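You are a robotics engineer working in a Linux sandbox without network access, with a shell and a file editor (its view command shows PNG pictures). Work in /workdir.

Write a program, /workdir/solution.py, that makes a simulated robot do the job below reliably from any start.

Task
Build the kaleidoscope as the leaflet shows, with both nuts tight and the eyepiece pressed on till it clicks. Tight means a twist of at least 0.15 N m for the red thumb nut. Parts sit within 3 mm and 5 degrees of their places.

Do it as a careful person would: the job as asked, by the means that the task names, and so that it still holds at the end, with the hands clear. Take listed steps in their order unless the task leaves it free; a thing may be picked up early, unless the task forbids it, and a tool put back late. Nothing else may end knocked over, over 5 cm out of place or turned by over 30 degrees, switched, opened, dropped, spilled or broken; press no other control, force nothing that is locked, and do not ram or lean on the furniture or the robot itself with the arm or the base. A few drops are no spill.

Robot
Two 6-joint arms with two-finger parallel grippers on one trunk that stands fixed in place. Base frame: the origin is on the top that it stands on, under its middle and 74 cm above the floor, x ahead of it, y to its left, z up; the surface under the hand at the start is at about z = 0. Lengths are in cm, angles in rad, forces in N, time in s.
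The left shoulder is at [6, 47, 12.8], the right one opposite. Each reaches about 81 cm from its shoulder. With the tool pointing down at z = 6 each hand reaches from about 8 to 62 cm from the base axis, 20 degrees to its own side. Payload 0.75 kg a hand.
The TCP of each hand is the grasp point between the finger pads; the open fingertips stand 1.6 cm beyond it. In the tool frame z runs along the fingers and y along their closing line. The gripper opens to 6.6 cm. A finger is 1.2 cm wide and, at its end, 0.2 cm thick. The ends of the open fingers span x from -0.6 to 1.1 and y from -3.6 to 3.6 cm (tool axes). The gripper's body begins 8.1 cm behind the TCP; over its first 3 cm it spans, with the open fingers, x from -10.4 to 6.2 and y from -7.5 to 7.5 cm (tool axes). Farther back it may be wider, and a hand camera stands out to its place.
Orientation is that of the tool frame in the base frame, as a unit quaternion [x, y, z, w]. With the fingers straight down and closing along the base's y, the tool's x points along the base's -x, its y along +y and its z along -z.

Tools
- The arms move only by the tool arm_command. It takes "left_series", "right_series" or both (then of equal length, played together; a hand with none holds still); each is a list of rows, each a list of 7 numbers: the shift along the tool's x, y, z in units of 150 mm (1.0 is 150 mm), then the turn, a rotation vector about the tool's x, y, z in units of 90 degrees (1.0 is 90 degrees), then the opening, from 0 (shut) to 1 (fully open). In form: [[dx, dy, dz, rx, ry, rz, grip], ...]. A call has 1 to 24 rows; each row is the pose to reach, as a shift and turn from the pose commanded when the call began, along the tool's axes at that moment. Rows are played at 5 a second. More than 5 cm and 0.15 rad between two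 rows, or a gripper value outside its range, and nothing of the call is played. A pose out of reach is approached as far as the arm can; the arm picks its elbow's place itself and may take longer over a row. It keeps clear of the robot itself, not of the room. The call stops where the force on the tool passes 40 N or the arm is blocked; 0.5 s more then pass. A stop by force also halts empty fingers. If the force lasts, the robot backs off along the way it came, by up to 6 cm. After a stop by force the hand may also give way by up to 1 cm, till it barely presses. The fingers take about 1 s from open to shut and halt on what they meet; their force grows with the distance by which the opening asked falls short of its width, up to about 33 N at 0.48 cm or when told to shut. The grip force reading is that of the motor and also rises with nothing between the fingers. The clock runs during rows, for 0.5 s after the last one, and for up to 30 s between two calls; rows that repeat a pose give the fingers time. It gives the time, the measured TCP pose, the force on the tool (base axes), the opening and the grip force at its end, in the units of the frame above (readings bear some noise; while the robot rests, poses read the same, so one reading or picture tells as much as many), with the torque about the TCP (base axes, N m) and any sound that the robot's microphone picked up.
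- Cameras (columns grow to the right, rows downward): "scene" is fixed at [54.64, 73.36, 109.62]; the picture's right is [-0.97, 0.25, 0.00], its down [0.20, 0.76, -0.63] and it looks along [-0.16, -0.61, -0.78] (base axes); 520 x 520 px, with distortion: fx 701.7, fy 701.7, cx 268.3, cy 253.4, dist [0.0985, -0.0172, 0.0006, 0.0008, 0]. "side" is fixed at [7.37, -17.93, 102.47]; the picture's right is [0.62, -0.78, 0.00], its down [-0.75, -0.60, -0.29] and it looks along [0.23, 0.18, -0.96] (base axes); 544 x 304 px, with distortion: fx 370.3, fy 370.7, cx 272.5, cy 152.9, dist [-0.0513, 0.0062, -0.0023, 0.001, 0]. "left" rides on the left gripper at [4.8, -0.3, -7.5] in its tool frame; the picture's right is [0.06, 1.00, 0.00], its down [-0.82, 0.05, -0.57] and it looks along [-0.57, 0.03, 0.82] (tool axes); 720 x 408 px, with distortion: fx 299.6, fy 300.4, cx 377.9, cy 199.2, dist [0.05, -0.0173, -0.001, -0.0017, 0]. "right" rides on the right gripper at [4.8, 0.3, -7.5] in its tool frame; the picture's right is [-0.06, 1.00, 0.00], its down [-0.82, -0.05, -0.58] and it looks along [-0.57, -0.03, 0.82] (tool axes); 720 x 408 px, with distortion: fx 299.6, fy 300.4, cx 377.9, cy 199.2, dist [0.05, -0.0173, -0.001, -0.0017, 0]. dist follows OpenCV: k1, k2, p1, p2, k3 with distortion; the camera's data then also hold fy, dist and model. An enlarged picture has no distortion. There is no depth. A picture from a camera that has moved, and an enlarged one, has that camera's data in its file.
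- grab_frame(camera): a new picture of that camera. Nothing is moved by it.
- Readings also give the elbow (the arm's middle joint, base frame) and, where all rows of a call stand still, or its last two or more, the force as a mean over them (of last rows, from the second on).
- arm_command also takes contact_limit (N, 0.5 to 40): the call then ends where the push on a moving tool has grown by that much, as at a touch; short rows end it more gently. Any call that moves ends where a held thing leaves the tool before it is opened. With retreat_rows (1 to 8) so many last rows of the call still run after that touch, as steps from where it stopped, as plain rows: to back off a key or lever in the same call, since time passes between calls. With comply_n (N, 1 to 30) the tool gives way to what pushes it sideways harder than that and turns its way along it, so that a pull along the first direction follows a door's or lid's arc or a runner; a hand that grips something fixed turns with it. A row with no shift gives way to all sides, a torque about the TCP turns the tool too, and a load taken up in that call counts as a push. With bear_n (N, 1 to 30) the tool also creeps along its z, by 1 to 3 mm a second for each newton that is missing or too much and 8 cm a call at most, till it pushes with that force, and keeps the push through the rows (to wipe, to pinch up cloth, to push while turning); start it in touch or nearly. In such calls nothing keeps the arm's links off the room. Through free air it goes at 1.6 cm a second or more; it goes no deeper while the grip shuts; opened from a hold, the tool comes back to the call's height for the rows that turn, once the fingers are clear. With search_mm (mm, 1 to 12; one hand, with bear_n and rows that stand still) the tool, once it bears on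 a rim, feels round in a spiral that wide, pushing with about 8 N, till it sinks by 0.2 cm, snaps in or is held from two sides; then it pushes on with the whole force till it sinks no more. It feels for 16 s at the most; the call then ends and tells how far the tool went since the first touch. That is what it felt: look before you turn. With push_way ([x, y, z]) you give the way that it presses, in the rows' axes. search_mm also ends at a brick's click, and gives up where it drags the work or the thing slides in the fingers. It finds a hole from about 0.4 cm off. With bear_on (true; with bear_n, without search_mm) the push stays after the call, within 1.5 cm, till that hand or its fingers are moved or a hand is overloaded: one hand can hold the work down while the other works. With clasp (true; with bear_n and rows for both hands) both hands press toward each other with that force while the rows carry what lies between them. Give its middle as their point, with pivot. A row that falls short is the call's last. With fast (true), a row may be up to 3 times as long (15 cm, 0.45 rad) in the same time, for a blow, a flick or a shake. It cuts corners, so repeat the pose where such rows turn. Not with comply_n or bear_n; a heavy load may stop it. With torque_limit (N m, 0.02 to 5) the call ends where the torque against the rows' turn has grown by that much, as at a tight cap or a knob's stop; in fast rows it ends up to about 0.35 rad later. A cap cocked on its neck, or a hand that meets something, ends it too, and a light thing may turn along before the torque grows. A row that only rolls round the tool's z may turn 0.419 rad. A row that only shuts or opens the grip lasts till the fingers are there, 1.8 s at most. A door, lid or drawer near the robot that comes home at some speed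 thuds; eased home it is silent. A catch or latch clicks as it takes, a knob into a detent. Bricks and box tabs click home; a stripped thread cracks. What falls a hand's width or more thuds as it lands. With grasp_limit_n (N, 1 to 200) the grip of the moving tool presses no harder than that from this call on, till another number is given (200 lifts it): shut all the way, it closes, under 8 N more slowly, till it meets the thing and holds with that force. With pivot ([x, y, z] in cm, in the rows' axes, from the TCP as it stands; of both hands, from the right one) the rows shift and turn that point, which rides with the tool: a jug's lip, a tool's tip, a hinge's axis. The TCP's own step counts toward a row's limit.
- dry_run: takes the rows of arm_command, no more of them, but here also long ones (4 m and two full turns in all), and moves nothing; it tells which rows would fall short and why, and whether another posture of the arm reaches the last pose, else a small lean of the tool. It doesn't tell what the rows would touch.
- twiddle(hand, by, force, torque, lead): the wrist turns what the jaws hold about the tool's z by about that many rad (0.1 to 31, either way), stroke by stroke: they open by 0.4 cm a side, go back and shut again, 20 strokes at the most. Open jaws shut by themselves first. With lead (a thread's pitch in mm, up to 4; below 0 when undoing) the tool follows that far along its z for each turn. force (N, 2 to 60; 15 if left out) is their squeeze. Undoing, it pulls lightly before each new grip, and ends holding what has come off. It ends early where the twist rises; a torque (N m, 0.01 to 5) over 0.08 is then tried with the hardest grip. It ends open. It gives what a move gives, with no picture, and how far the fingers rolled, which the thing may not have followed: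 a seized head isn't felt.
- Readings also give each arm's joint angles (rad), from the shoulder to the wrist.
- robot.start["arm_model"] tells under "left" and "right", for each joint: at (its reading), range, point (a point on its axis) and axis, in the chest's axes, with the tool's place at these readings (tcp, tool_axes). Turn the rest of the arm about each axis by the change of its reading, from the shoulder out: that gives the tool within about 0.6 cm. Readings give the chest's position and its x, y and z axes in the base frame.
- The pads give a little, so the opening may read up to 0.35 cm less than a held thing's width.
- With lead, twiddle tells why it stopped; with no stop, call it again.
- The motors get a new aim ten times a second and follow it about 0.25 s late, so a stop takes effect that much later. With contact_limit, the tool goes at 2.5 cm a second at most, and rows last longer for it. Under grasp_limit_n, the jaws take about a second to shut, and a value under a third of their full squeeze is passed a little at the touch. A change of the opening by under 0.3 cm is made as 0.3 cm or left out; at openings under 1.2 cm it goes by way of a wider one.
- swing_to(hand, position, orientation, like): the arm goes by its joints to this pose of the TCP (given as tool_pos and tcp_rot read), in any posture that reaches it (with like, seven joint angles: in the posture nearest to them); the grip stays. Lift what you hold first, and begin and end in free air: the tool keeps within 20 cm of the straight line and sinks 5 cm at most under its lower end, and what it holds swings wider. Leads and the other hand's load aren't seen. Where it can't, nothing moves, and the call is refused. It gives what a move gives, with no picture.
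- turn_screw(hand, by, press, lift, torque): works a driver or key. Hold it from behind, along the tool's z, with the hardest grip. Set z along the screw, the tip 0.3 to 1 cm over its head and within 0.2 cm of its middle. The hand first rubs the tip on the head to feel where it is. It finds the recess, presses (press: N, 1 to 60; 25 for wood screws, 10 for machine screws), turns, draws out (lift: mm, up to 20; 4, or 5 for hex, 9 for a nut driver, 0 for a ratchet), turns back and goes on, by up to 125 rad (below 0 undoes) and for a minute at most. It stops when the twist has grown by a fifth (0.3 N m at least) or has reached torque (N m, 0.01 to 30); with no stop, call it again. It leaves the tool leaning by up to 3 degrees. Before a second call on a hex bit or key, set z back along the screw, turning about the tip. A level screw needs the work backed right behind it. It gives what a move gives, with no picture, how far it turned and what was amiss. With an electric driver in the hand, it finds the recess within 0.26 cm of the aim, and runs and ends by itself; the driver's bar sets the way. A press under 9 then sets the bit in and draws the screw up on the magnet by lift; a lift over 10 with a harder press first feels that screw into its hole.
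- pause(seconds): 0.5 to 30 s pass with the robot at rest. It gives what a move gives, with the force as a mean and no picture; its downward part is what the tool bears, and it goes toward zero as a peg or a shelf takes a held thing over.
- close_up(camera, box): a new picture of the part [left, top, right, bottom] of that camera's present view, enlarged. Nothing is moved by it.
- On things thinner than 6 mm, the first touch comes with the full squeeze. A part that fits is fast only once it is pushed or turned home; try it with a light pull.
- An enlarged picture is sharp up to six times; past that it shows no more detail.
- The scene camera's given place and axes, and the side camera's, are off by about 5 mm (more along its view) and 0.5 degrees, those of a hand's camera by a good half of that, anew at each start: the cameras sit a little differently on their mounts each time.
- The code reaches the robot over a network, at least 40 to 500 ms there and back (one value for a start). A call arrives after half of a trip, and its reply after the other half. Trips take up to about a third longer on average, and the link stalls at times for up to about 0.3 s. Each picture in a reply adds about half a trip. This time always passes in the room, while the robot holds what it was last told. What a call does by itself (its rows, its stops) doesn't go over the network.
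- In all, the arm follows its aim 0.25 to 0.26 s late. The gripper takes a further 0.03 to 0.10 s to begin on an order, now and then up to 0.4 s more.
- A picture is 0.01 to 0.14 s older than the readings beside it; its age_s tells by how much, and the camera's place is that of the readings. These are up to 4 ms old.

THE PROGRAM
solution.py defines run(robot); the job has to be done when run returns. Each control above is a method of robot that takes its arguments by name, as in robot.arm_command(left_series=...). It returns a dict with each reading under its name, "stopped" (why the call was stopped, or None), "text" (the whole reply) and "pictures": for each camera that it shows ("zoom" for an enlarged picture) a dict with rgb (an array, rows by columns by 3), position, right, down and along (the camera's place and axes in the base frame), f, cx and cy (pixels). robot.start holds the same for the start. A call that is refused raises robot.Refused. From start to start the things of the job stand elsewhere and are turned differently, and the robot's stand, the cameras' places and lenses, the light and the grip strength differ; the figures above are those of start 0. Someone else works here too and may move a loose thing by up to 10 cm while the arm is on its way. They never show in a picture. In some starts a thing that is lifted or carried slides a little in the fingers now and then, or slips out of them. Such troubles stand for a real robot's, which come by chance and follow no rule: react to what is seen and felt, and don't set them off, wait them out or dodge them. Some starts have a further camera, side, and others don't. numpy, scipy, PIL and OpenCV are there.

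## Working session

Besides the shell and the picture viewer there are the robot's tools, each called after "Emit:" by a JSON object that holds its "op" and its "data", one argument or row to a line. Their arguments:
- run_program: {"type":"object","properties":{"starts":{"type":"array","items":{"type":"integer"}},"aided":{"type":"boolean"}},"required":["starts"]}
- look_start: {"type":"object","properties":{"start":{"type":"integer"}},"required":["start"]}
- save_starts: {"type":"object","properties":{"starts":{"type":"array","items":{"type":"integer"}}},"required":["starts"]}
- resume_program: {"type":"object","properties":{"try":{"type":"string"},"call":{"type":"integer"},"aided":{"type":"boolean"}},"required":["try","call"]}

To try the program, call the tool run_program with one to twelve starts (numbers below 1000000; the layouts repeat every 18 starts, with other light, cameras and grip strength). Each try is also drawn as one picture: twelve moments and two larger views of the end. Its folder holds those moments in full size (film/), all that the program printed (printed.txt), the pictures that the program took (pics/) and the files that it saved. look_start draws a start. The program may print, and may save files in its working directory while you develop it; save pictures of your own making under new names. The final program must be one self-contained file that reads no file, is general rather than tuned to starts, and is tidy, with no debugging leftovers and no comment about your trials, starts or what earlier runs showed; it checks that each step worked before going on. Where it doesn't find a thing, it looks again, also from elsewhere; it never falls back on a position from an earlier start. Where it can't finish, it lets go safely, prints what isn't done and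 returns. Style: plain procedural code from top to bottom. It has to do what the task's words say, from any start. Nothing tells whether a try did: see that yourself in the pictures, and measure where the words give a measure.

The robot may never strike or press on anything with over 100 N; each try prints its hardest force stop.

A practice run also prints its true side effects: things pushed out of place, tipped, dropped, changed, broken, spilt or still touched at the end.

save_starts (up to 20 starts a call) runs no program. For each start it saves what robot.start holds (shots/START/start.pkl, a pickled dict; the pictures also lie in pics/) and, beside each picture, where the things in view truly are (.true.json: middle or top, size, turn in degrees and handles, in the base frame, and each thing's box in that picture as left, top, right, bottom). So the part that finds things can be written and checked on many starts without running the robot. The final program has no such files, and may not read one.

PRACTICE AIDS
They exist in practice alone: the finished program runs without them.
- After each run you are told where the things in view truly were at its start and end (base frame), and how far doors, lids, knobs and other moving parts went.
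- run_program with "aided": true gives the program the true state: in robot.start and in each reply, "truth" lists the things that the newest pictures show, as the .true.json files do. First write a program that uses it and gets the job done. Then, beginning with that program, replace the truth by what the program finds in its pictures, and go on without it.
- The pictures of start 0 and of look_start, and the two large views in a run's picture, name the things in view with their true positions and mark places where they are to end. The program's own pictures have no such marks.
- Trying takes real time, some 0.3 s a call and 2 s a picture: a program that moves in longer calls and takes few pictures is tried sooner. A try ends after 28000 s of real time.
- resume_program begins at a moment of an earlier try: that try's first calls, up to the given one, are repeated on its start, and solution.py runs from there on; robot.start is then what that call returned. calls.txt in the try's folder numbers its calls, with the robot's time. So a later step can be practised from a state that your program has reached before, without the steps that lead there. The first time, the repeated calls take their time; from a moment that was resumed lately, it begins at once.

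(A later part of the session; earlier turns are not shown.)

```bash
cd /workdir; cp -r src /tmp/src_ctx9; tools/x.sh; ./py tools/lint.py solution.py s | head -40; awk 'length>120' solution.py | wc -l; cat src/00_head.py src/10_geometry.py src/20_solids.py src/25_shapes.py
```

```text
built 1958
undefined set()
unused set()
longest line 147 lines 1958
63
"""Builds the kaleidoscope in the order of its leaflet.

Every part has a small solid model whose edges are fitted to the pictures. The hand that works and
the hand that watches are fitted together with the parts, so each move is a measured difference.
Lengths are in cm, angles in rad, poses are 4 x 4 matrices in the base frame.
"""
from functools import lru_cache
from itertools import product
from types import SimpleNamespace

import cv2
import numpy as np
from scipy.spatial import ConvexHull, cKDTree
from scipy.spatial.transform import Rotation

HANDS = ("left", "right")
UP = np.array([0.0, 0.0, 1.0])
DEG = np.pi / 180


# ---------------------------------------------------------------- geometry

def unit(v):
    v = np.asarray(v, float)
    return v / np.maximum(np.linalg.norm(v, axis=-1, keepdims=True), 1e-12)


def size(v):
    return float(np.linalg.norm(v))


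def turn(rotvec):
    return cv2.Rodrigues(np.asarray(rotvec, float))[0]


def turn_of(R):
    return Rotation.from_matrix(R).as_rotvec()


def turn_between(a, b):
    """The least turn that takes direction a to direction b."""
    axis = np.cross(unit(a), unit(b))
    angle = np.arctan2(size(axis), unit(a) @ unit(b))
    if size(axis) < 1e-9:
        axis = np.cross(a, [0.6, 0.8, 0.0])
    return turn(unit(axis) * angle)


def frame(R=None, p=(0, 0, 0)):
    T = np.eye(4)
    if R is not None:
        T[:3, :3] = R
    T[:3, 3] = p
    return T


def inv(T):
    return frame(T[:3, :3].T, -T[:3, :3].T @ T[:3, 3])


def apply(T, points):
    return np.asarray(points, float) @ T[:3, :3].T + T[:3, 3]


def shifted(T, shift):
    return frame(T[:3, :3], T[:3, 3] + shift)


def small_pose(v):
    return frame(turn(v[:3]), v[3:])


def pose_error(T):
    return np.concatenate([turn_of(T[:3, :3]), T[:3, 3]])


def apart(A, B):
    """How far two poses of a hand differ, with a turn counted by what it does 10 cm away."""
    return size(pose_error(inv(A) @ B) * [10, 10, 10, 1, 1, 1])


def cross_matrix(v):
    return np.array([[0, -v[2], v[1]], [v[2], 0, -v[0]], [-v[1], v[0], 0]])


def adjoint(T):
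    A = np.zeros((6, 6))
    A[:3, :3] = A[3:, 3:] = T[:3, :3]
    A[3:, :3] = cross_matrix(T[:3, 3]) @ T[:3, :3]
    return A


def lean_of(T):
    return float(np.arccos(np.clip(T[2, 2], -1, 1)))


def heading_of(v):
    return float(np.arctan2(v[1], v[0]))


def levelled(T, z):
    return frame(turn(UP * heading_of(T[:3, 0])), [*T[:2, 3], z])


def tool_turn(heading, tilt=0.0):
    """Fingers down, the hand camera looking along the heading, the fingers leaning that way by tilt."""
    return turn(UP * heading) @ turn([0, -tilt, 0]) @ np.diag([-1.0, 1.0, -1.0])


def blend(A, B, share):
    R = turn(turn_of(B[:3, :3] @ A[:3, :3].T) * share) @ A[:3, :3]
    return frame(R, A[:3, 3] + (B[:3, 3] - A[:3, 3]) * share)


# ---------------------------------------------------------------- solid models

def new_shape():
    """edges: rows of point, tangent, both face normals and spacing; solids: convex sets of planes."""
    return SimpleNamespace(edges=np.zeros((0, 13)), cones=[], solids=[], balls=np.zeros((0, 4)), cloud=np.zeros((0, 3)))


def add_edges(shape, points, tangent, normal_a, normal_b, spacing):
    rows = np.zeros((len(points), 13))
    rows[:, 0:3], rows[:, 3:6], rows[:, 6:9], rows[:, 9:12], rows[:, 12] = points, tangent, normal_a, normal_b, spacing
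    shape.edges = np.vstack([shape.edges, rows])


def add_line(shape, a, b, normal_a, normal_b):
    a, b = np.asarray(a, float), np.asarray(b, float)
    count = int(min(size(b - a) / 0.07, 110)) + 2
    shares = (np.arange(count)[:, None] + 0.5) / count
    add_edges(shape, a + (b - a) * shares, unit(b - a), unit(normal_a), unit(normal_b), size(b - a) / count)


def add_circle(shape, radius, z, normal_a, normal_b, at=(0, 0)):
    """The face normals are given as (outward, upward)."""
    count = int(min(radius * 80, 200)) + 8
    angle = np.arange(count) * 2 * np.pi / count
    out = np.stack([np.cos(angle), np.sin(angle), 0 * angle], 1)
    a, b = unit(normal_a), unit(normal_b)
    add_edges(shape, out * radius + [*at, z], np.cross(UP, out), out * a[0] + UP * a[1], out * b[0] + UP * b[1],
              2 * np.pi * radius / count)


def add_solid(shape, corners, stuff=None):
    planes = np.unique(ConvexHull(corners).equations.round(5), axis=0)
    middle = (corners.min(0) + corners.max(0)) / 2
    radius = np.linalg.norm(corners - middle, axis=1).max()
    shape.solids.append(SimpleNamespace(planes=planes, corners=corners, middle=middle, radius=radius, stuff=stuff))
    shape.balls = np.vstack([shape.balls, [*middle, radius]])


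def box_corners(low, high):
    return np.array([[x, y, z] for x in (low[0], high[0]) for y in (low[1], high[1]) for z in (low[2], high[2])], float)


def ring_points(radius, z, count, at=(0, 0)):
    angle = np.arange(count) * 2 * np.pi / count
    return np.stack([at[0] + radius * np.cos(angle), at[1] + radius * np.sin(angle), z + 0 * angle], 1)


def add_box(shape, low, high, stuff, floor=True, spacing=0.7):
    bounds = np.array([low, high], float)
    axes = np.eye(3)
    for k in range(3):
        i, j = (k + 1) % 3, (k + 2) % 3
        for side_i in (0, 1):
            for side_j in (0, 1):
                ends = bounds.copy()
                ends[:, i], ends[:, j] = bounds[side_i, i], bounds[side_j, j]
                if stuff is not None and (floor or ends[:, 2].max() > low[2]):
                    add_line(shape, *ends, axes[i] * (2 * side_i - 1), axes[j] * (2 * side_j - 1))
    add_solid(shape, box_corners(low, high), stuff)
    lattice = np.stack(np.meshgrid(*[np.linspace(a, b, int((b - a) / spacing) + 2) for a, b in bounds.T]), -1).reshape(-1, 3)
    on_face = (np.abs(lattice[:, None] - bounds) < 1e-9).any((1, 2))
    shape.cloud = np.vstack([shape.cloud, lattice[on_face]])


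def add_lathe(shape, profile, stuff, at=(0, 0), unseen=()):
    """A solid of revolution; the profile (radius, z) runs from below, up the outside and in again."""
    profile = np.array(profile, float)
    steps = np.diff(profile, axis=0)
    normals = unit(np.stack([steps[:, 1], -steps[:, 0]], 1))
    for k in range(1, len(profile) - 1):
        convex = steps[k - 1, 0] * steps[k, 1] - steps[k - 1, 1] * steps[k, 0] > 1e-9
        if convex and k not in unseen:
            add_circle(shape, *profile[k], normals[k - 1], normals[k], at)
    for (r0, z0), (r1, z1) in zip(profile, profile[1:]):
        if z1 > z0:
            add_solid(shape, np.vstack([ring_points(r0, z0, 16, at), ring_points(r1, z1, 16, at)]), stuff)
            if z1 - z0 > 0.15:
                shape.cones.append((*at, r0, z0, r1, z1))
        for share in np.linspace(0, 1, int(np.hypot(r1 - r0, z1 - z0) / 0.6) + 1, endpoint=False):
            radius = r0 + (r1 - r0) * share
            shape.cloud = np.vstack([shape.cloud, ring_points(radius, z0 + (z1 - z0) * share, int(radius * 12) + 3, at)])


def cone_outlines(shape, eye):
    """Edge rows for the outlines that the round faces have from this eye (in the shape's own frame)."""
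    outlines = new_shape()
    for x, y, r0, z0, r1, z1 in shape.cones:
        outward, upward = unit([z1 - z0, r0 - r1])
        across = np.hypot(eye[0] - x, eye[1] - y)
        cosine = (r0 - upward / outward * (eye[2] - z0)) / max(across, 1e-6)
        if abs(cosine) < 0.97:
            for sign in (-1, 1):
                angle = np.arctan2(eye[1] - y, eye[0] - x) + sign * np.arccos(cosine)
                out = np.array([np.cos(angle), np.sin(angle), 0])
                a, b = out * r0 + [x, y, z0], out * r1 + [x, y, z1]
                normal, to_eye = out * outward + UP * upward, unit(eye - a)
                add_line(outlines, a, b, normal + 0.3 * to_eye, normal - 0.3 * to_eye)
    return outlines.edges


def hidden(points, eye, bodies):
    """Which points lie behind one of the (shape, pose) bodies."""
    starts = points + unit(eye - points) * 0.25
    ways = eye - starts
    solids = [(solid, T) for shape, T in bodies for solid in shape.solids]
    balls = np.vstack([shape.balls for shape, _ in bodies])
    middles = np.vstack([apply(T, shape.balls[:, :3]) for shape, T in bodies]) - eye
    along, length = -ways @ middles.T, (ways * ways).sum(1, keepdims=True)
    share = np.clip(along / length, 0, 1)
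    passing = (middles * middles).sum(1) - 2 * share * along + share * share * length < balls[:, 3] ** 2
    result = np.zeros(len(points), bool)
    for k in np.flatnonzero(passing.any(0)):
        (solid, T), near = solids[k], passing[:, k] & ~result
        normals = solid.planes[:, :3] @ T[:3, :3].T
        at_end = normals @ (eye - T[:3, 3]) + solid.planes[:, 3] + 0.015
        if near.any() and at_end.max() > 0:
            at_start = at_end - ways[near] @ normals.T
            crossing = at_start / np.where(np.abs(at_start - at_end) < 1e-9, 1e-9, at_start - at_end)
            enter = np.where(at_start > 0, np.where(at_end > 0, 2.0, crossing), 0.0).max(1)
            leave = np.where((at_start <= 0) & (at_end > 0), crossing, 1.0).min(1)
            result[near] = enter < leave
    return result


# ---------------------------------------------------------------- the things

DARK, WALNUT, BRASS, RED, BLUE, ORANGE, FELT, PAPER = range(8)
TIP, FULL_GAP, BOARD_TOP = 1.55, 6.61, 1.0
PAD = np.array([0.4, 0, 1.1])
HOLDERS = ((2.4, 1.59, 3.2, (0, 8.0)), (2.7, 1.9, 2.95, (-3.5, -24.5)))


@lru_cache
def hand_shape(gap):
    """The gripper in its tool frame, with the finger edges that its own camera sees."""
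    shape = new_shape()
    for side in (-1, 1):
        def corner(back, near, outer):
            return [0.91 + 0.195 * back if near else -0.11 - 0.355 * back,
                    side * (gap / 2 + (0.11 + 0.44 * back if outer else 0.097 * back)), TIP - back]
        inner, outer, near, far = [0, -side, -0.1], [0, side, 0.44], [1, 0, 0.2], [-1, 0, 0.36]
        add_line(shape, corner(0, 1, 0), corner(0, 0, 0), inner, UP)
        add_line(shape, corner(0, 1, 1), corner(3.3, 1, 1), near, outer)
        add_line(shape, corner(0, 0, 0), corner(4.5, 0, 0), far, inner)
        add_line(shape, corner(0, 1, 0), corner(3, 1, 0), near, inner)
        wedge = [corner(back, n, o) for back in (0, 5) for n in (0, 1) for o in (0, 1)]
        add_solid(shape, np.array(wedge + [corner(7, 0, 0), [-2.6, side * (gap / 2 + 2.35), TIP - 7]]))
        root = [[x, side * (gap / 2 + y), z] for x, z in ((2.0, -3.7), (2.55, -4.9), (2.5, -5.6), (2.25, -8.2), (-2.2, -8.2), (-2.9, -5.6))
                for y in (0.097 * (TIP - z), 2.35)]
        add_solid(shape, np.array(root))
    for low, high in (([-2.3, -7.5, -10.8], [2.3, 7.5, -8.0]), ([-3.2, -3.6, -22], [3.2, 3.6, -10.8]), ([2.3, -1.4, -9.8], [6.2, 1.4, -7.0])):
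        add_solid(shape, box_corners(low, high))
    add_solid(shape, np.array([[x, y, z] for y in (-2.4, 2.4) for x, z in ((-9.8, -9.8), (-11, -12.5), (-7.5, -14.5), (-3, -14), (-2.3, -8))]))
    shape.cloud = np.vstack([((solid.corners + solid.corners[:, None]) / 2)[np.triu_indices(len(solid.corners))] for solid in shape.solids])
    return shape


@lru_cache
def bar_shape(half_width, length):
    shape = new_shape()
    add_box(shape, [-half_width, -half_width, 0], [half_width, half_width, length], None, spacing=2.5)
    return shape


def foot_shape():
    shape = new_shape()
    add_box(shape, [-9.8, -6.5, 0.28], [9.8, 6.5, 2.6], WALNUT)
    add_circle(shape, 1.96, 2.6, [0, 1], [-1, 0], (0.2, 0))
    add_lathe(shape, [(0.29, 2.6), (0.29, 9.24), (0.19, 9.34), (0, 9.34)], BRASS, (-4.02, 0), unseen=(1,))
    add_lathe(shape, [(1.6, 2.6), (1.6, 3.01), (1.09, 3.31), (1.09, 8.83)], BRASS, (6.8, 0))
    add_box(shape, [2.81, -1.385, 8.83], [8.27, 1.385, 9.2], BRASS)
    add_box(shape, [6.227, -0.573, 9.2], [7.373, 0.573, 10.4], BRASS, floor=False)
    add_lathe(shape, [(0.3, 10.4), (0.3, 11.47), (0.2, 11.57), (0, 11.57)], BRASS, (6.8, 0), unseen=(1,))
    return shape


def lathe_shape(profile, stuff, unseen=()):
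    shape = new_shape()
    add_lathe(shape, profile, stuff, unseen=unseen)
    return shape


def wheel_shape(stuff):
    shape = lathe_shape([(0, 0), (5.68, 0), (5.68, 0.38), (5.62, 0.45), (1.0, 0.45)], stuff, unseen=(1, 2))
    add_lathe(shape, [(1.0, 0.45), (1.0, 2.0), (0.4, 2.0), (0.33, 1.9)], BRASS)
    add_circle(shape, 1.0, 0.45, [0, 1], [1, 0])
    return shape


def mirror_shape():
    shape = lathe_shape([(0, 0), (1.8, 0), (1.9, 0.1), (1.9, 1.78), (1.8, 1.9), (0, 1.9)], BRASS, unseen=(1,))
    add_circle(shape, 1.65, 1.9, [0, 1], [0, 1])
    return shape


def arm_shape():
    shape = new_shape()
    add_box(shape, [-5.6, -2.6, 0.03], [5.6, 2.6, 1.39], WALNUT)
    add_circle(shape, 1.85, 1.39, [0, 1], [-1, 0], (-3.0, 0))
    for quarter in range(4):
        R = turn_z(quarter * np.pi / 2)
        add_line(shape, R @ [0.64, -0.64, 1.39] + [3.6, 0, 0], R @ [0.64, 0.64, 1.39] + [3.6, 0, 0], UP, -R[:, 0])
    return shape


def prism_shape():
    shape = lathe_shape([(0, 9.9), (1.43, 9.9), (1.43, 11.25), (0, 11.25)], DARK)
    add_lathe(shape, [(0, 0), (1.43, 0), (1.43, 1.35), (0, 1.35)], DARK)
    corners = ring_points(1.42, 0, 3)
    for a, b, c in zip(corners, np.roll(corners, -1, 0), np.roll(corners, -2, 0)):
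        add_line(shape, a + UP * 1.35, a + UP * 9.9, -c, -b)
        add_line(shape, a + UP * 11.78, b + UP * 11.78, UP, -c)
    add_solid(shape, np.vstack([corners, corners + UP * 11.78]))
    shape.cloud = np.vstack([shape.cloud] + [ring_points(1.42, z, 6) for z in np.arange(1.8, 12, 0.7)])
    return shape


def slab_shape():
    shape = new_shape()
    add_box(shape, [-25, -30, 0], [25, 30, BOARD_TOP], FELT, floor=False, spacing=5)
    return shape


def board_shape():
    """The board with its two holder rings; x runs away from the robot."""
    shape = new_shape()
    shape.edges = slab_shape().edges
    for outer, inner, top, at in HOLDERS:
        add_circle(shape, outer, top, [1, 0], [0, 1], at)
        rims = [ring_points(radius, z, 40, at) for radius in (outer, inner) for z in (1.2, 2.2, top)]
        shape.cloud = np.vstack([shape.cloud] + rims + [ring_points(radius, top, 40, at) for radius in np.arange(inner + 0.1, outer, 0.1)])
        for k in range(0, 40, 4):
            add_solid(shape, np.vstack([rim[[k, k - 4]] for rim in rims]))
    return shape


def leaflet_shape():
    """The leaflet that leans on the far half of the board, in the board's frame."""
    shape = new_shape()
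    low, high, face = np.array([5.05, 0, 1.1]), np.array([19.1, 0, 27.5]), [-0.88, 0, 0.47]
    across = np.array([0, 21.0, 0])
    for side in (-1, 1):
        add_line(shape, low + side * across, high + side * across, face, [1, side, -0.5])
    add_line(shape, low - across, low + across, face, [0.4, 0, -1])
    add_line(shape, high - across, high + across, face, [1, 0, 0])
    add_solid(shape, np.array([end + side * across for end in (low, high, [24.4, 0, 1.1]) for side in (-1, 1)]), PAPER)
    shape.cloud = np.array([a + (high - a) * share + side * across for a in (low, np.array([24.4, 0, 1.1]))
                            for share in np.linspace(0, 1, 26) for side in np.linspace(-1, 1, 30 if a is low else 4)])
    return shape


def all_shapes():
    nut = lathe_shape([(0, 0), (0.7, 0), (0.7, 0.55), (1.2, 0.55), (1.2, 1.58), (1.085, 1.8), (0, 1.8)], RED)
    return {
        "board": board_shape(), "leaflet": leaflet_shape(), "foot": foot_shape(),
        "mirror": mirror_shape(), "arm": arm_shape(), "prism": prism_shape(),
        "blue wheel": wheel_shape(BLUE), "orange wheel": wheel_shape(ORANGE), "axle nut": nut, "post nut": nut,
        "spacer": lathe_shape([(0.33, 0.08), (0.41, 0), (0.9, 0), (0.9, 1.8), (0.41, 1.8), (0.33, 1.72)], DARK),
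        "eyepiece": lathe_shape([(0, 0), (2.15, 0), (2.15, 1.6), (1.8, 2.3), (0.45, 2.3), (0.45, 2.0)], DARK),
        "tube": lathe_shape([(0, 0), (1.66, 0), (1.77, 0.1), (1.77, 3.2), (2.19, 3.2), (2.19, 3.8), (1.79, 3.8), (1.79, 10.8),
                             (1.6, 10.8), (1.5, 10.6)], BRASS, unseen=(1,))}


def part(stuff, host, x, z, entry, width, holds, hold_x=0.0, short=0.0, leeway=(0.4, 0.03), thread=0.0):
    """A part's seat lies at x, z in its host. It meets the host entry above the seat and is let go short of it.

    It is gripped across width at hold_x, at one height from above and another from below. Seated, it may lean and
    shift by leeway. A nut has the length thread left to go when it first stands on its screw.
    """
    return SimpleNamespace(stuff=stuff, host=host, seat=frame(None, [x, 0, z]), entry=entry, width=width, holds=holds,
                           hold_x=hold_x, short=short, leeway=leeway, thread=thread)


PARTS = {
    "spacer": part(DARK, "foot", -4.02, 2.6, 6.74, 1.8, (1.0, 0.8), short=0.15),
    "mirror": part(BRASS, "foot", 0.2, 1.9, 0.7, 3.8, (1.45, 0.5), short=0.15),
    "blue wheel": part(BLUE, "foot", -4.02, 4.4, 4.94, 2.0, (1.35, 1.35), leeway=(1.0, 0.03)),
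    "orange wheel": part(ORANGE, "foot", -4.02, 6.4, 2.94, 2.0, (1.35, 1.35), leeway=(1.0, 0.03)),
    "axle nut": part(RED, "foot", -4.02, 8.45, 0.9, 2.4, (1.15, 0.95), short=0.47, thread=0.6),
    "arm": part(WALNUT, "foot", 3.2, 9.2, 1.2, 5.2, (0.75, 0.75), hold_x=3.3, leeway=((0.4, 0.4, 2.0), 0.04)),
    "post nut": part(RED, "foot", 6.8, 10.62, 0.95, 2.4, (1.15, 0.95), short=0.47, thread=0.6),
    "tube": part(BRASS, "arm", -3.0, -1.8, 3.2, 3.56, (5.8, 5.8), leeway=(0.5, 0.06)),
    "prism": part(DARK, "tube", 0, 0.3, 10.5, 2.86, (10.9, 0.6), short=1.15, leeway=(0.5, 0.05)),
    "eyepiece": part(DARK, "tube", 0, 10.8, 1.3, 4.3, (1.1, 0.9), short=0.1)}
SMALL = ("spacer", "mirror", "axle nut", "post nut", "eyepiece")
ROUND = SMALL + ("blue wheel", "orange wheel", "tube")
FINDING_ORDER = ("orange wheel", "blue wheel", "arm", "tube", "axle nut", "post nut", "eyepiece", "prism", "spacer", "mirror")
```

```bash
cd /workdir; cat src/70_work.py src/80_run.py
```

```text
# ---------------------------------------------------------------- close looks

def carry_mounted(job):
    for name, seat in job.seats.items():
        job.poses[name] = job.poses[PARTS[name].host] @ seat


def tie_for(job, hand, name, doubted):
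    """What is known of a body's pose: it is held, seated, the foot, or lies where it was last seen."""
    arm, T = job.arms[hand], job.poses[name]
    if name == arm.load:
        return tie(name, hand, arm.load_pose, [2, 6, 3], [0.3, 0.12, 0.3], inv(arm.load_pose) @ frame(None, PAD))
    if name == "foot":
        return tie(name, "base", levelled(T, BOARD_TOP), [0.25, 0.25, 2], [0.5, 0.5, 0.12])
    if name in job.seats:
        spec = PARTS[name]
        leeway = (min(2.5, 5 / spec.holds[0]), [0.15, 0.15, 0.4]) if doubted else spec.leeway
        return tie(name, spec.host, job.seats[name], *leeway, frame(None, [spec.hold_x, 0, spec.holds[0]]))
    return tie(name, "base", T, [2, 2, 8], [0.8, 0.8, 0.12], frame(T[:3, :3].T, middle_of(job, name, np.eye(4))))


def other_poses(job, hand, name, doubted):
    """How else a part may be, against what holds it: slid or swung in the fingers, or higher or lower in its seat."""
    arm, spec = job.arms[hand], PARTS.get(name)
    if name == arm.load:
        return [frame(turn_y(angle), PAD + [x, 0, z]) @ shifted(arm.load_pose, -PAD)
                for angle, x, z in product((0, -0.25, 0.25), (0, -0.6, 0.6), (0, -0.6, 0.6))]
    if doubted:
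        return [frame(job.seats[name][:3, :3], spec.seat[:3, 3] + UP * height) for height in np.arange(0, spec.entry + 0.4, 0.4)]
    return []


def best_relative(job, views, fit, tied, others):
    """Tries a tied part at other poses; gives the one that the pictures confirm clearly better, if any."""
    def merit(result):
        share, length = match(result, tied.name)
        return (share - 0.4) * length

    best, found = 1.2 * max(merit(fit), 0) + 1, None
    for relative in others:
        poses = {**fit.poses, tied.name: fit.poses[tied.anchor] @ relative}
        ties = [SimpleNamespace(**{**vars(tied), "relative": relative})]
        trial = adjust(poses, job.shapes, [(view, tied.name) for view in views], ties, 0.3)
        if merit(trial) > best:
            best, found = merit(trial), inv(fit.poses[tied.anchor]) @ trial.poses[tied.name]
    return found


def in_view(job, camera, point):
    x, y, z = apply(inv(job.poses[camera] @ job.mounts[camera]), point)
    return abs(x) < z and abs(y) < 0.6 * z


def step_aside(job, hand, names):
    """Takes a watching hand to where its camera adds most to what it sees of these bodies now. Tells whether it got there."""
    arm, tree, options = job.arms[hand], obstacles(job, hand), []
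    groups = [points_of(job, name)[::9] for name in names]
    known = [0.01 * np.eye(3) + sighting_gain(job, hand, arm.joints, points).mean(0) for points in groups]
    for heading, elevation in product(range(20, 150, 20), (30, 42, 55)):
        T = looking_pose(job, hand, groups[-1].mean(0), -np.sign(arm.shoulder[1]) * heading * DEG, elevation * DEG, 40)
        q = readings_for(arm, T)
        if strain(arm, q) < 2 and room_at(job, hand, tree, q, 4, HIGH - 2) >= 4:
            gains = [sighting_gain(job, hand, q, points).mean(0) for points in groups]
            options.append((np.linalg.slogdet(np.add(known, gains))[1].sum(), T))
    return bool(options) and travel(job, hand, max(options, key=lambda option: option[0])[1], 3)


def sight(job, hand, names, doubted=False):
    """Fits these bodies to new pictures, as seen from this hand. Tells whether all of them are seen.

    At the foot the other hand looks too, from two sides if a part is held there. With doubted, the last of the bodies
    may well be out of its seat.
    """
    arm, watcher, last, views = job.arms[hand], other(hand), names[-1], []
    while names[0] in job.seats:
        names = [PARTS[names[0]].host] + names
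    points = np.vstack([points_of(job, name)[::9] for name in names])
    if "foot" in names and in_view(job, watcher, points.mean(0)):
        views.append(still_view(job, watcher, points, 1.0))
    if "foot" in names and last == arm.load and step_aside(job, watcher, names[-2:]):
        views.append(still_view(job, watcher, points, 1.0))
    for k, view in enumerate(views):
        view.holder = k
    ties = [tie(view.holder, "base", np.eye(4), 0.2, 0.1, view.mount) for view in views]
    views.append(close_view(job, hand, points, 1.0))
    ties += [tie_for(job, hand, name, doubted and name == last) for name in names]
    poses, sightings = {**job.poses, 0: np.eye(4), 1: np.eye(4)}, [(view, name) for view in views for name in names]
    if names[0] != arm.load:
        shift = best_shift(views[0], names[0], poses, job.shapes, 1.5)[0]
        along = (poses[views[0].holder] @ views[0].mount)[:3, 3] - poses[names[0]][:3, 3]
        shift -= along * shift[2] / max(along[2], 0.4 * size(along))
        for name in [names[0]] + list(job.seats) * (names[0] == "foot"):
            poses[name] = shifted(poses[name], shift)
    fit = adjust(poses, job.shapes, sightings, ties, 0.3)
    if match(fit, last)[0] < SURE:
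        relative = best_relative(job, views, fit, ties[-1], other_poses(job, hand, last, doubted))
        if relative is not None:
            ties[-1].relative = relative
            fit = adjust({**fit.poses, last: fit.poses[ties[-1].anchor] @ relative}, job.shapes, sightings, ties, 0.3)
    if any(match(fit, name)[0] < (CLEAR + 0.04 if name == "foot" else SEEN) for name in names):
        return False
    for name in names:
        job.poses[name] = fit.poses[name]
        if name == arm.load:
            arm.load_pose = inv(job.poses[hand]) @ fit.poses[name]
        elif name in job.seats:
            job.seats[name] = inv(fit.poses[PARTS[name].host]) @ fit.poses[name]
    carry_mounted(job)
    return True


def stand_by(job, hands=HANDS):
    """Takes empty hands aside, to where their cameras watch the foot, and opens them."""
    for hand in (hand for hand in hands if not job.arms[hand].load):
        heading = -80 * DEG if hand == "left" else 80 * DEG
        goal = looking_pose(job, hand, job.poses["foot"][:3, 3] + UP * 7, heading, 33 * DEG, 44)
        if size(goal[:3, 3] - job.poses[hand][:3, 3]) > 4 and travel(job, hand, goal) and job.arms[hand].opening < FULL_GAP:
            set_opening(job, hand, FULL_GAP)


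def lose(job, name):
    job.last_seen[name] = job.poses.pop(name)[:3, 3]
    job.seats.pop(name, None)


def height_over_seat(job, name):
    return (inv(seat_of(job, name)) @ job.poses[name])[2, 3]


def sits_right(job, name, held=False):
    """Whether a part, as last seen, stands straight in its seat or on its thread; if it is held, whether it may be let go."""
    spec, off = PARTS[name], inv(seat_of(job, name)) @ job.poses[name]
    hold = np.array([spec.hold_x, 0, spec.holds[0]])
    x, y, height = apply(off, hold) - hold
    turned = size(turn_of(off[:3, :3])) if name == "arm" else lean_of(off)
    return np.hypot(x, y) < 0.25 and -0.3 < height < (spec.short if held else spec.thread) + 0.25 and turned < 4 * DEG


def is_seated(job, hand, name):
    """Looks whether a part sits right. If it doesn't, it is noted as loose or as lost."""
    if not sight(job, hand, [name], doubted=True):
        lose(job, name)
    elif not sits_right(job, name):
        job.seats.pop(name)
    return name in job.seats


# ---------------------------------------------------------------- handling parts

def let_go(job, hand, opening):
    arm = job.arms[hand]
    arm.load, arm.opening = None, opening
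    follow(job, hand, [arm.joints])
    glide(job, hand, job.poses[hand] @ BACK)


def pick_up(job, name, move):
    """Takes a part and lifts it. If it isn't where it was seen, it is noted as moved or lost."""
    hand, arm, lift = move.hand, job.arms[move.hand], lift_for(job, name)
    arm.opening, arm.load_width, planned = move.opening, move.width, job.poses[name] @ move.grip
    if travel(job, hand, planned @ BACK) and sight(job, hand, [name]):
        goal = job.poses[name] @ move.grip
        if apart(planned, goal) > 1.2:
            return False
        if move.opening > move.width + 1 or settle(job, hand, goal @ frame(None, -UP * 0.8)):
            settle(job, hand, goal @ frame(None, UP * 0.25 * (move.opening < move.width + 0.5)), 0.12)
        if apart(job.poses[hand], goal) < 0.9:
            set_opening(job, hand, 0)
        if grips_it(job, hand):
            arm.load, arm.load_pose = name, inv(job.poses[hand]) @ job.poses[name]
            glide(job, hand, shifted(job.poses[hand], UP * lift), 1.0)
        if grips_it(job, hand):
            return True
        let_go(job, hand, move.opening)
    lose(job, name)
    return False


def put_down(job, hand, name, place, opening):
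    """Sets the held part down at a place on the table or the board."""
    arm = job.arms[hand]
    if travel(job, hand, shifted(place @ inv(arm.load_pose), UP * 2.5)) and grips_it(job, hand):
        sight(job, hand, [name])
        glide(job, hand, shifted(place @ inv(arm.load_pose), UP * 0.3))
        glide(job, hand, shifted(place @ inv(arm.load_pose), UP * -0.15), 0.8)
        job.poses[name] = shifted(job.poses[name], UP * (place[2, 3] - job.poses[name][2, 3]))
        let_go(job, hand, opening)


def set_aside(job, hand, name):
    """Frees a hand of a part that didn't get to its place: it is put down somewhere else, unless it has slipped out."""
    arm = job.arms[hand]
    for place in sum(spare_places(job, name), []):
        way = arm.load and way_as_held(job, hand, place, LIFT)
        if way:
            put_down(job, hand, name, place @ frame(turn_z(way.spin)), way.opening)
    if arm.load:
        let_go(job, hand, min(arm.load_width + 0.8, FULL_GAP))
        lose(job, name)


def lower_in(job, hand, name, goal):
    """Lowers the held part in short steps, with a feel for the way in if it catches. Tells whether it is seen to be in."""
    spec, arm = PARTS[name], job.arms[hand]
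    heights = spec.entry - np.cumsum([0.6, 0.5] + [1.4] * 8)
    caught = any(glide(job, hand, goal(height), 0.8)["stopped"] or height_over_seat(job, name) > height + 0.42
                 for height in [*heights[heights > spec.short + 0.1], spec.short - 0.2])
    for feeling in (True,) if caught else (False, True):
        if feeling and grips_it(job, hand):
            play(job, hand, [np.zeros(6)], bear_n=8, search_mm=4, push_way=(arm.command[:3, :3].T @ -UP).tolist())
        if not grips_it(job, hand) or height_over_seat(job, name) > spec.short + 0.6:
            break
        if sight(job, hand, [spec.host, name]) and sits_right(job, name, held=True):
            return True
    return False


def insert(job, hand, name):
    """Brings the held part over its seat, lowers it in and lets go of it. Tells whether it got that far."""
    spec, arm = PARTS[name], job.arms[hand]
    hover = spec.entry + 1.7

    def goal(height):
        return seat_of(job, name) @ frame(turn_z(way.spin), UP * height) @ inv(arm.load_pose)

    for _ in range(5):
        way = way_as_held(job, hand, shifted(seat_of(job, name), UP * spec.short), spec.entry + 1.5)
        if not way or not travel(job, hand, goal(hover)) or not grips_it(job, hand):
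            return False
        planned, seen = goal(hover), sight(job, hand, [spec.host, name])
        if not seen and not find_foot_again(job):
            return False
        if not seen or apart(planned, goal(hover)) > 1.4:
            continue
        settle(job, hand, goal(spec.entry + 0.35), point=apply(arm.load_pose, [spec.hold_x, 0, 0]))
        if lower_in(job, hand, name, goal):
            job.seats[name] = spec.seat @ frame(turn_z(way.spin), UP * spec.thread)
            let_go(job, hand, way.opening)
            carry_mounted(job)
            return True
        job.failures += 1
        glide(job, hand, shifted(job.poses[hand], UP * (hover - height_over_seat(job, name))), 0.8)
    return False


def wring(job, hand):
    """Presses on the held nut and turns it in small steps. Tells whether the wrist comes to bear the twist of a tight one."""
    follow(job, hand, [job.arms[hand].joints], push=-UP * 6)
    return any(roll(job, hand, 0.05, x=0.3)[hand + "_ft_torque"][2] > 0.25 for _ in range(16))


def straighten_arm(job, hand):
    """The wooden arm has play on its peg. Fingers that shut on its free end bring that end over the mirror."""
    turns = [tool_turn(side * DEG, lean * DEG) for side, lean in product((0, 180), (0, -20, 20, -40, 40))]
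    choice = [new_grip(frame(R, [-4, 0, 0.75] - R @ PAD), PARTS["arm"].width, 0, (1.4,)) for R in turns]
    ways = [way for key, way in ways_to_hold(job, "arm", seat_of(job, "arm"), 0, choice).items() if key[0] == hand]
    if ways:
        grip, job.arms[hand].opening = min(ways, key=lambda way: way.cost).grip.pose, FULL_GAP
        if travel(job, hand, job.poses["arm"] @ grip @ BACK) and sight(job, hand, ["arm"]):
            glide(job, hand, job.poses["arm"] @ grip)
            if settle(job, hand, seat_of(job, "arm") @ grip, 0.06):
                set_opening(job, hand, 0)
            let_go(job, hand, FULL_GAP)


def screw_down(job, name):
    """Turns a nut down its thread in long strokes, the last ones slowly and with the nut in the middle of the pads.

    Till the nut is snug, the wooden arm under it is kept straight. Where the twist stops a stroke, the hand takes a new
    grip and wrings the nut tight.
    """
    def goal(height, x):
        nut = apply(seat_of(job, name), UP * (height_over_seat(job, name) + height + 0.35 + TIP))
        q = readings_for(arm, frame(tool_turn(0), nut) @ small_pose(arm.errors[6:12]))
        return true_pose(arm, np.append(q[:5], -2.8)) @ frame(None, [-x, 0, 0])

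    hand = min(HANDS, key=lambda h: size(job.poses[name][:3, 3] - job.arms[h].shoulder))
    arm, under, snug, tight, away = job.arms[hand], ["arm"] * (name == "post nut"), False, False, True
    stand_by(job)
    for count in range(18):
        arm.opening, arm.load_width = 3.8, PARTS[name].width
        if away and not travel(job, hand, goal(2.5, 0)):
            return False
        regain_command(job, hand)
        if not sight(job, hand, under + [name], doubted=True):
            break
        away = under and not snug and count < 10 and abs(heading_of(job.seats["arm"][:3, 0])) > 1.3 * DEG
        if away:
            straighten_arm(job, hand)
            continue
        stride, x = (0.1, 0.3) if snug or height_over_seat(job, name) < 0.25 else (0.41, 0.0)
        settle(job, hand, goal(0, x))
        set_opening(job, hand, 0)
        tight = snug and grips_it(job, hand) and wring(job, hand)
        if tight or not grips_it(job, hand):
            break
        if height_over_seat(job, name) > 0.5:
            follow(job, hand, [arm.joints], push=-UP * 4)
        snug = bool(roll(job, hand, 2.8 - arm.joints[5], stride, x, torque_limit=0.2)["stopped"])
        arm.opening = 3.8
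        follow(job, hand, [arm.joints])
        roll(job, hand, -2.8 - arm.joints[5])
    let_go(job, hand, 3.8)
    return is_seated(job, hand, name) and tight and height_over_seat(job, name) < 0.2


def press_on(job, name):
    """Presses on a part with both fingertips, harder and harder, till it clicks."""
    stand_by(job)
    ways = ways_to_hold(job, name, job.poses[name], 0, presses(job.shapes[name].cloud[:, 2].max() + 0.5))
    if ways and not job.clicked:
        (hand, _), way = min(ways.items(), key=lambda item: item[1].cost + item[1].grip.cost)
        arm, stance = job.arms[hand], frame(turn_z(way.spin)) @ way.grip.pose
        arm.opening = way.opening
        if not travel(job, hand, job.poses[name] @ stance @ BACK) or not is_seated(job, hand, name):
            return False
        goal = job.poses[name] @ stance
        settle(job, hand, goal)
        for force in range(6, 45, 5):
            if follow(job, hand, [readings_for(arm, shifted(goal, UP * -0.5))], push=-UP * force)["stopped"] or job.clicked:
                break
        glide(job, hand, goal @ BACK)
        return is_seated(job, hand, name) and job.clicked
    return job.clicked


# ---------------------------------------------------------------- the job

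def new_job(robot):
    start = robot.start
    job = SimpleNamespace(robot=robot, arms={hand: new_arm(start, hand) for hand in HANDS}, shapes=all_shapes(),
                          poses={"base": np.eye(4)}, mounts={}, seats={}, last_seen={}, greys={}, clicked=False,
                          undone=list(PARTS), failures=0, rng=np.random.default_rng(0))
    for camera, picture in start["pictures"].items():
        job.mounts[camera] = job.arms[camera].read_mount if camera in HANDS else np.eye(4)
        job.poses[camera] = camera_pose(picture)
    take_readings(job, start)
    return job


def free_hands(job):
    for hand, arm in job.arms.items():
        if arm.load:
            set_aside(job, hand, arm.load)


def mount_part(job, name):
    """Takes a part from wherever it is to its seat. Tells whether it is seen there."""
    job.failures = 0
    for _ in range(12):
        if name not in job.poses and not search_for(job, name):
            return False
        if sits_right(job, name):
            job.seats[name] = inv(job.poses[PARTS[name].host]) @ job.poses[name]
            return True
        stand_by(job)
        move, job.clicked = plan_move(job, name), False
        if move is None:
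            lose(job, name)
        elif not pick_up(job, name, move):
            job.failures += 1
        elif move.place is not None:
            put_down(job, move.hand, name, move.place @ frame(turn_z(move.spin)), move.release)
        elif insert(job, move.hand, name) and is_seated(job, move.hand, name):
            return True
        free_hands(job)
    return False


def do_step(job, name):
    """One step of the leaflet: the part is seated, then a nut is tightened and the eyepiece pressed home."""
    for _ in range(4):
        if name not in job.seats and not mount_part(job, name):
            return False
        if screw_down(job, name) if PARTS[name].thread else name != "eyepiece" or press_on(job, name):
            return True
    return False


def build(job):
    views = survey(job)
    if views is None:
        print("The board and the foot were not found.")
        return
    for name in sorted(PARTS, key=FINDING_ORDER.index):
        if not find_at(job, name, likely_places(job, views, name, grid(MIDDLE, TABLE, 0.5), (0,))):
            search_for(job, name)
    while job.undone and do_step(job, job.undone[0]):
        job.undone.pop(0)


def clear_hands(job):
    free_hands(job)
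    if "board" in job.poses:
        stand_by(job)


def run(robot):
    job = new_job(robot)
    for task in (build, clear_hands):
        try:
            task(job)
        except robot.Refused as refusal:
            print("The robot refused a call:", refusal)
    print("Not done: " + ", ".join(job.undone) + "." if job.undone else "The kaleidoscope is built.")
```

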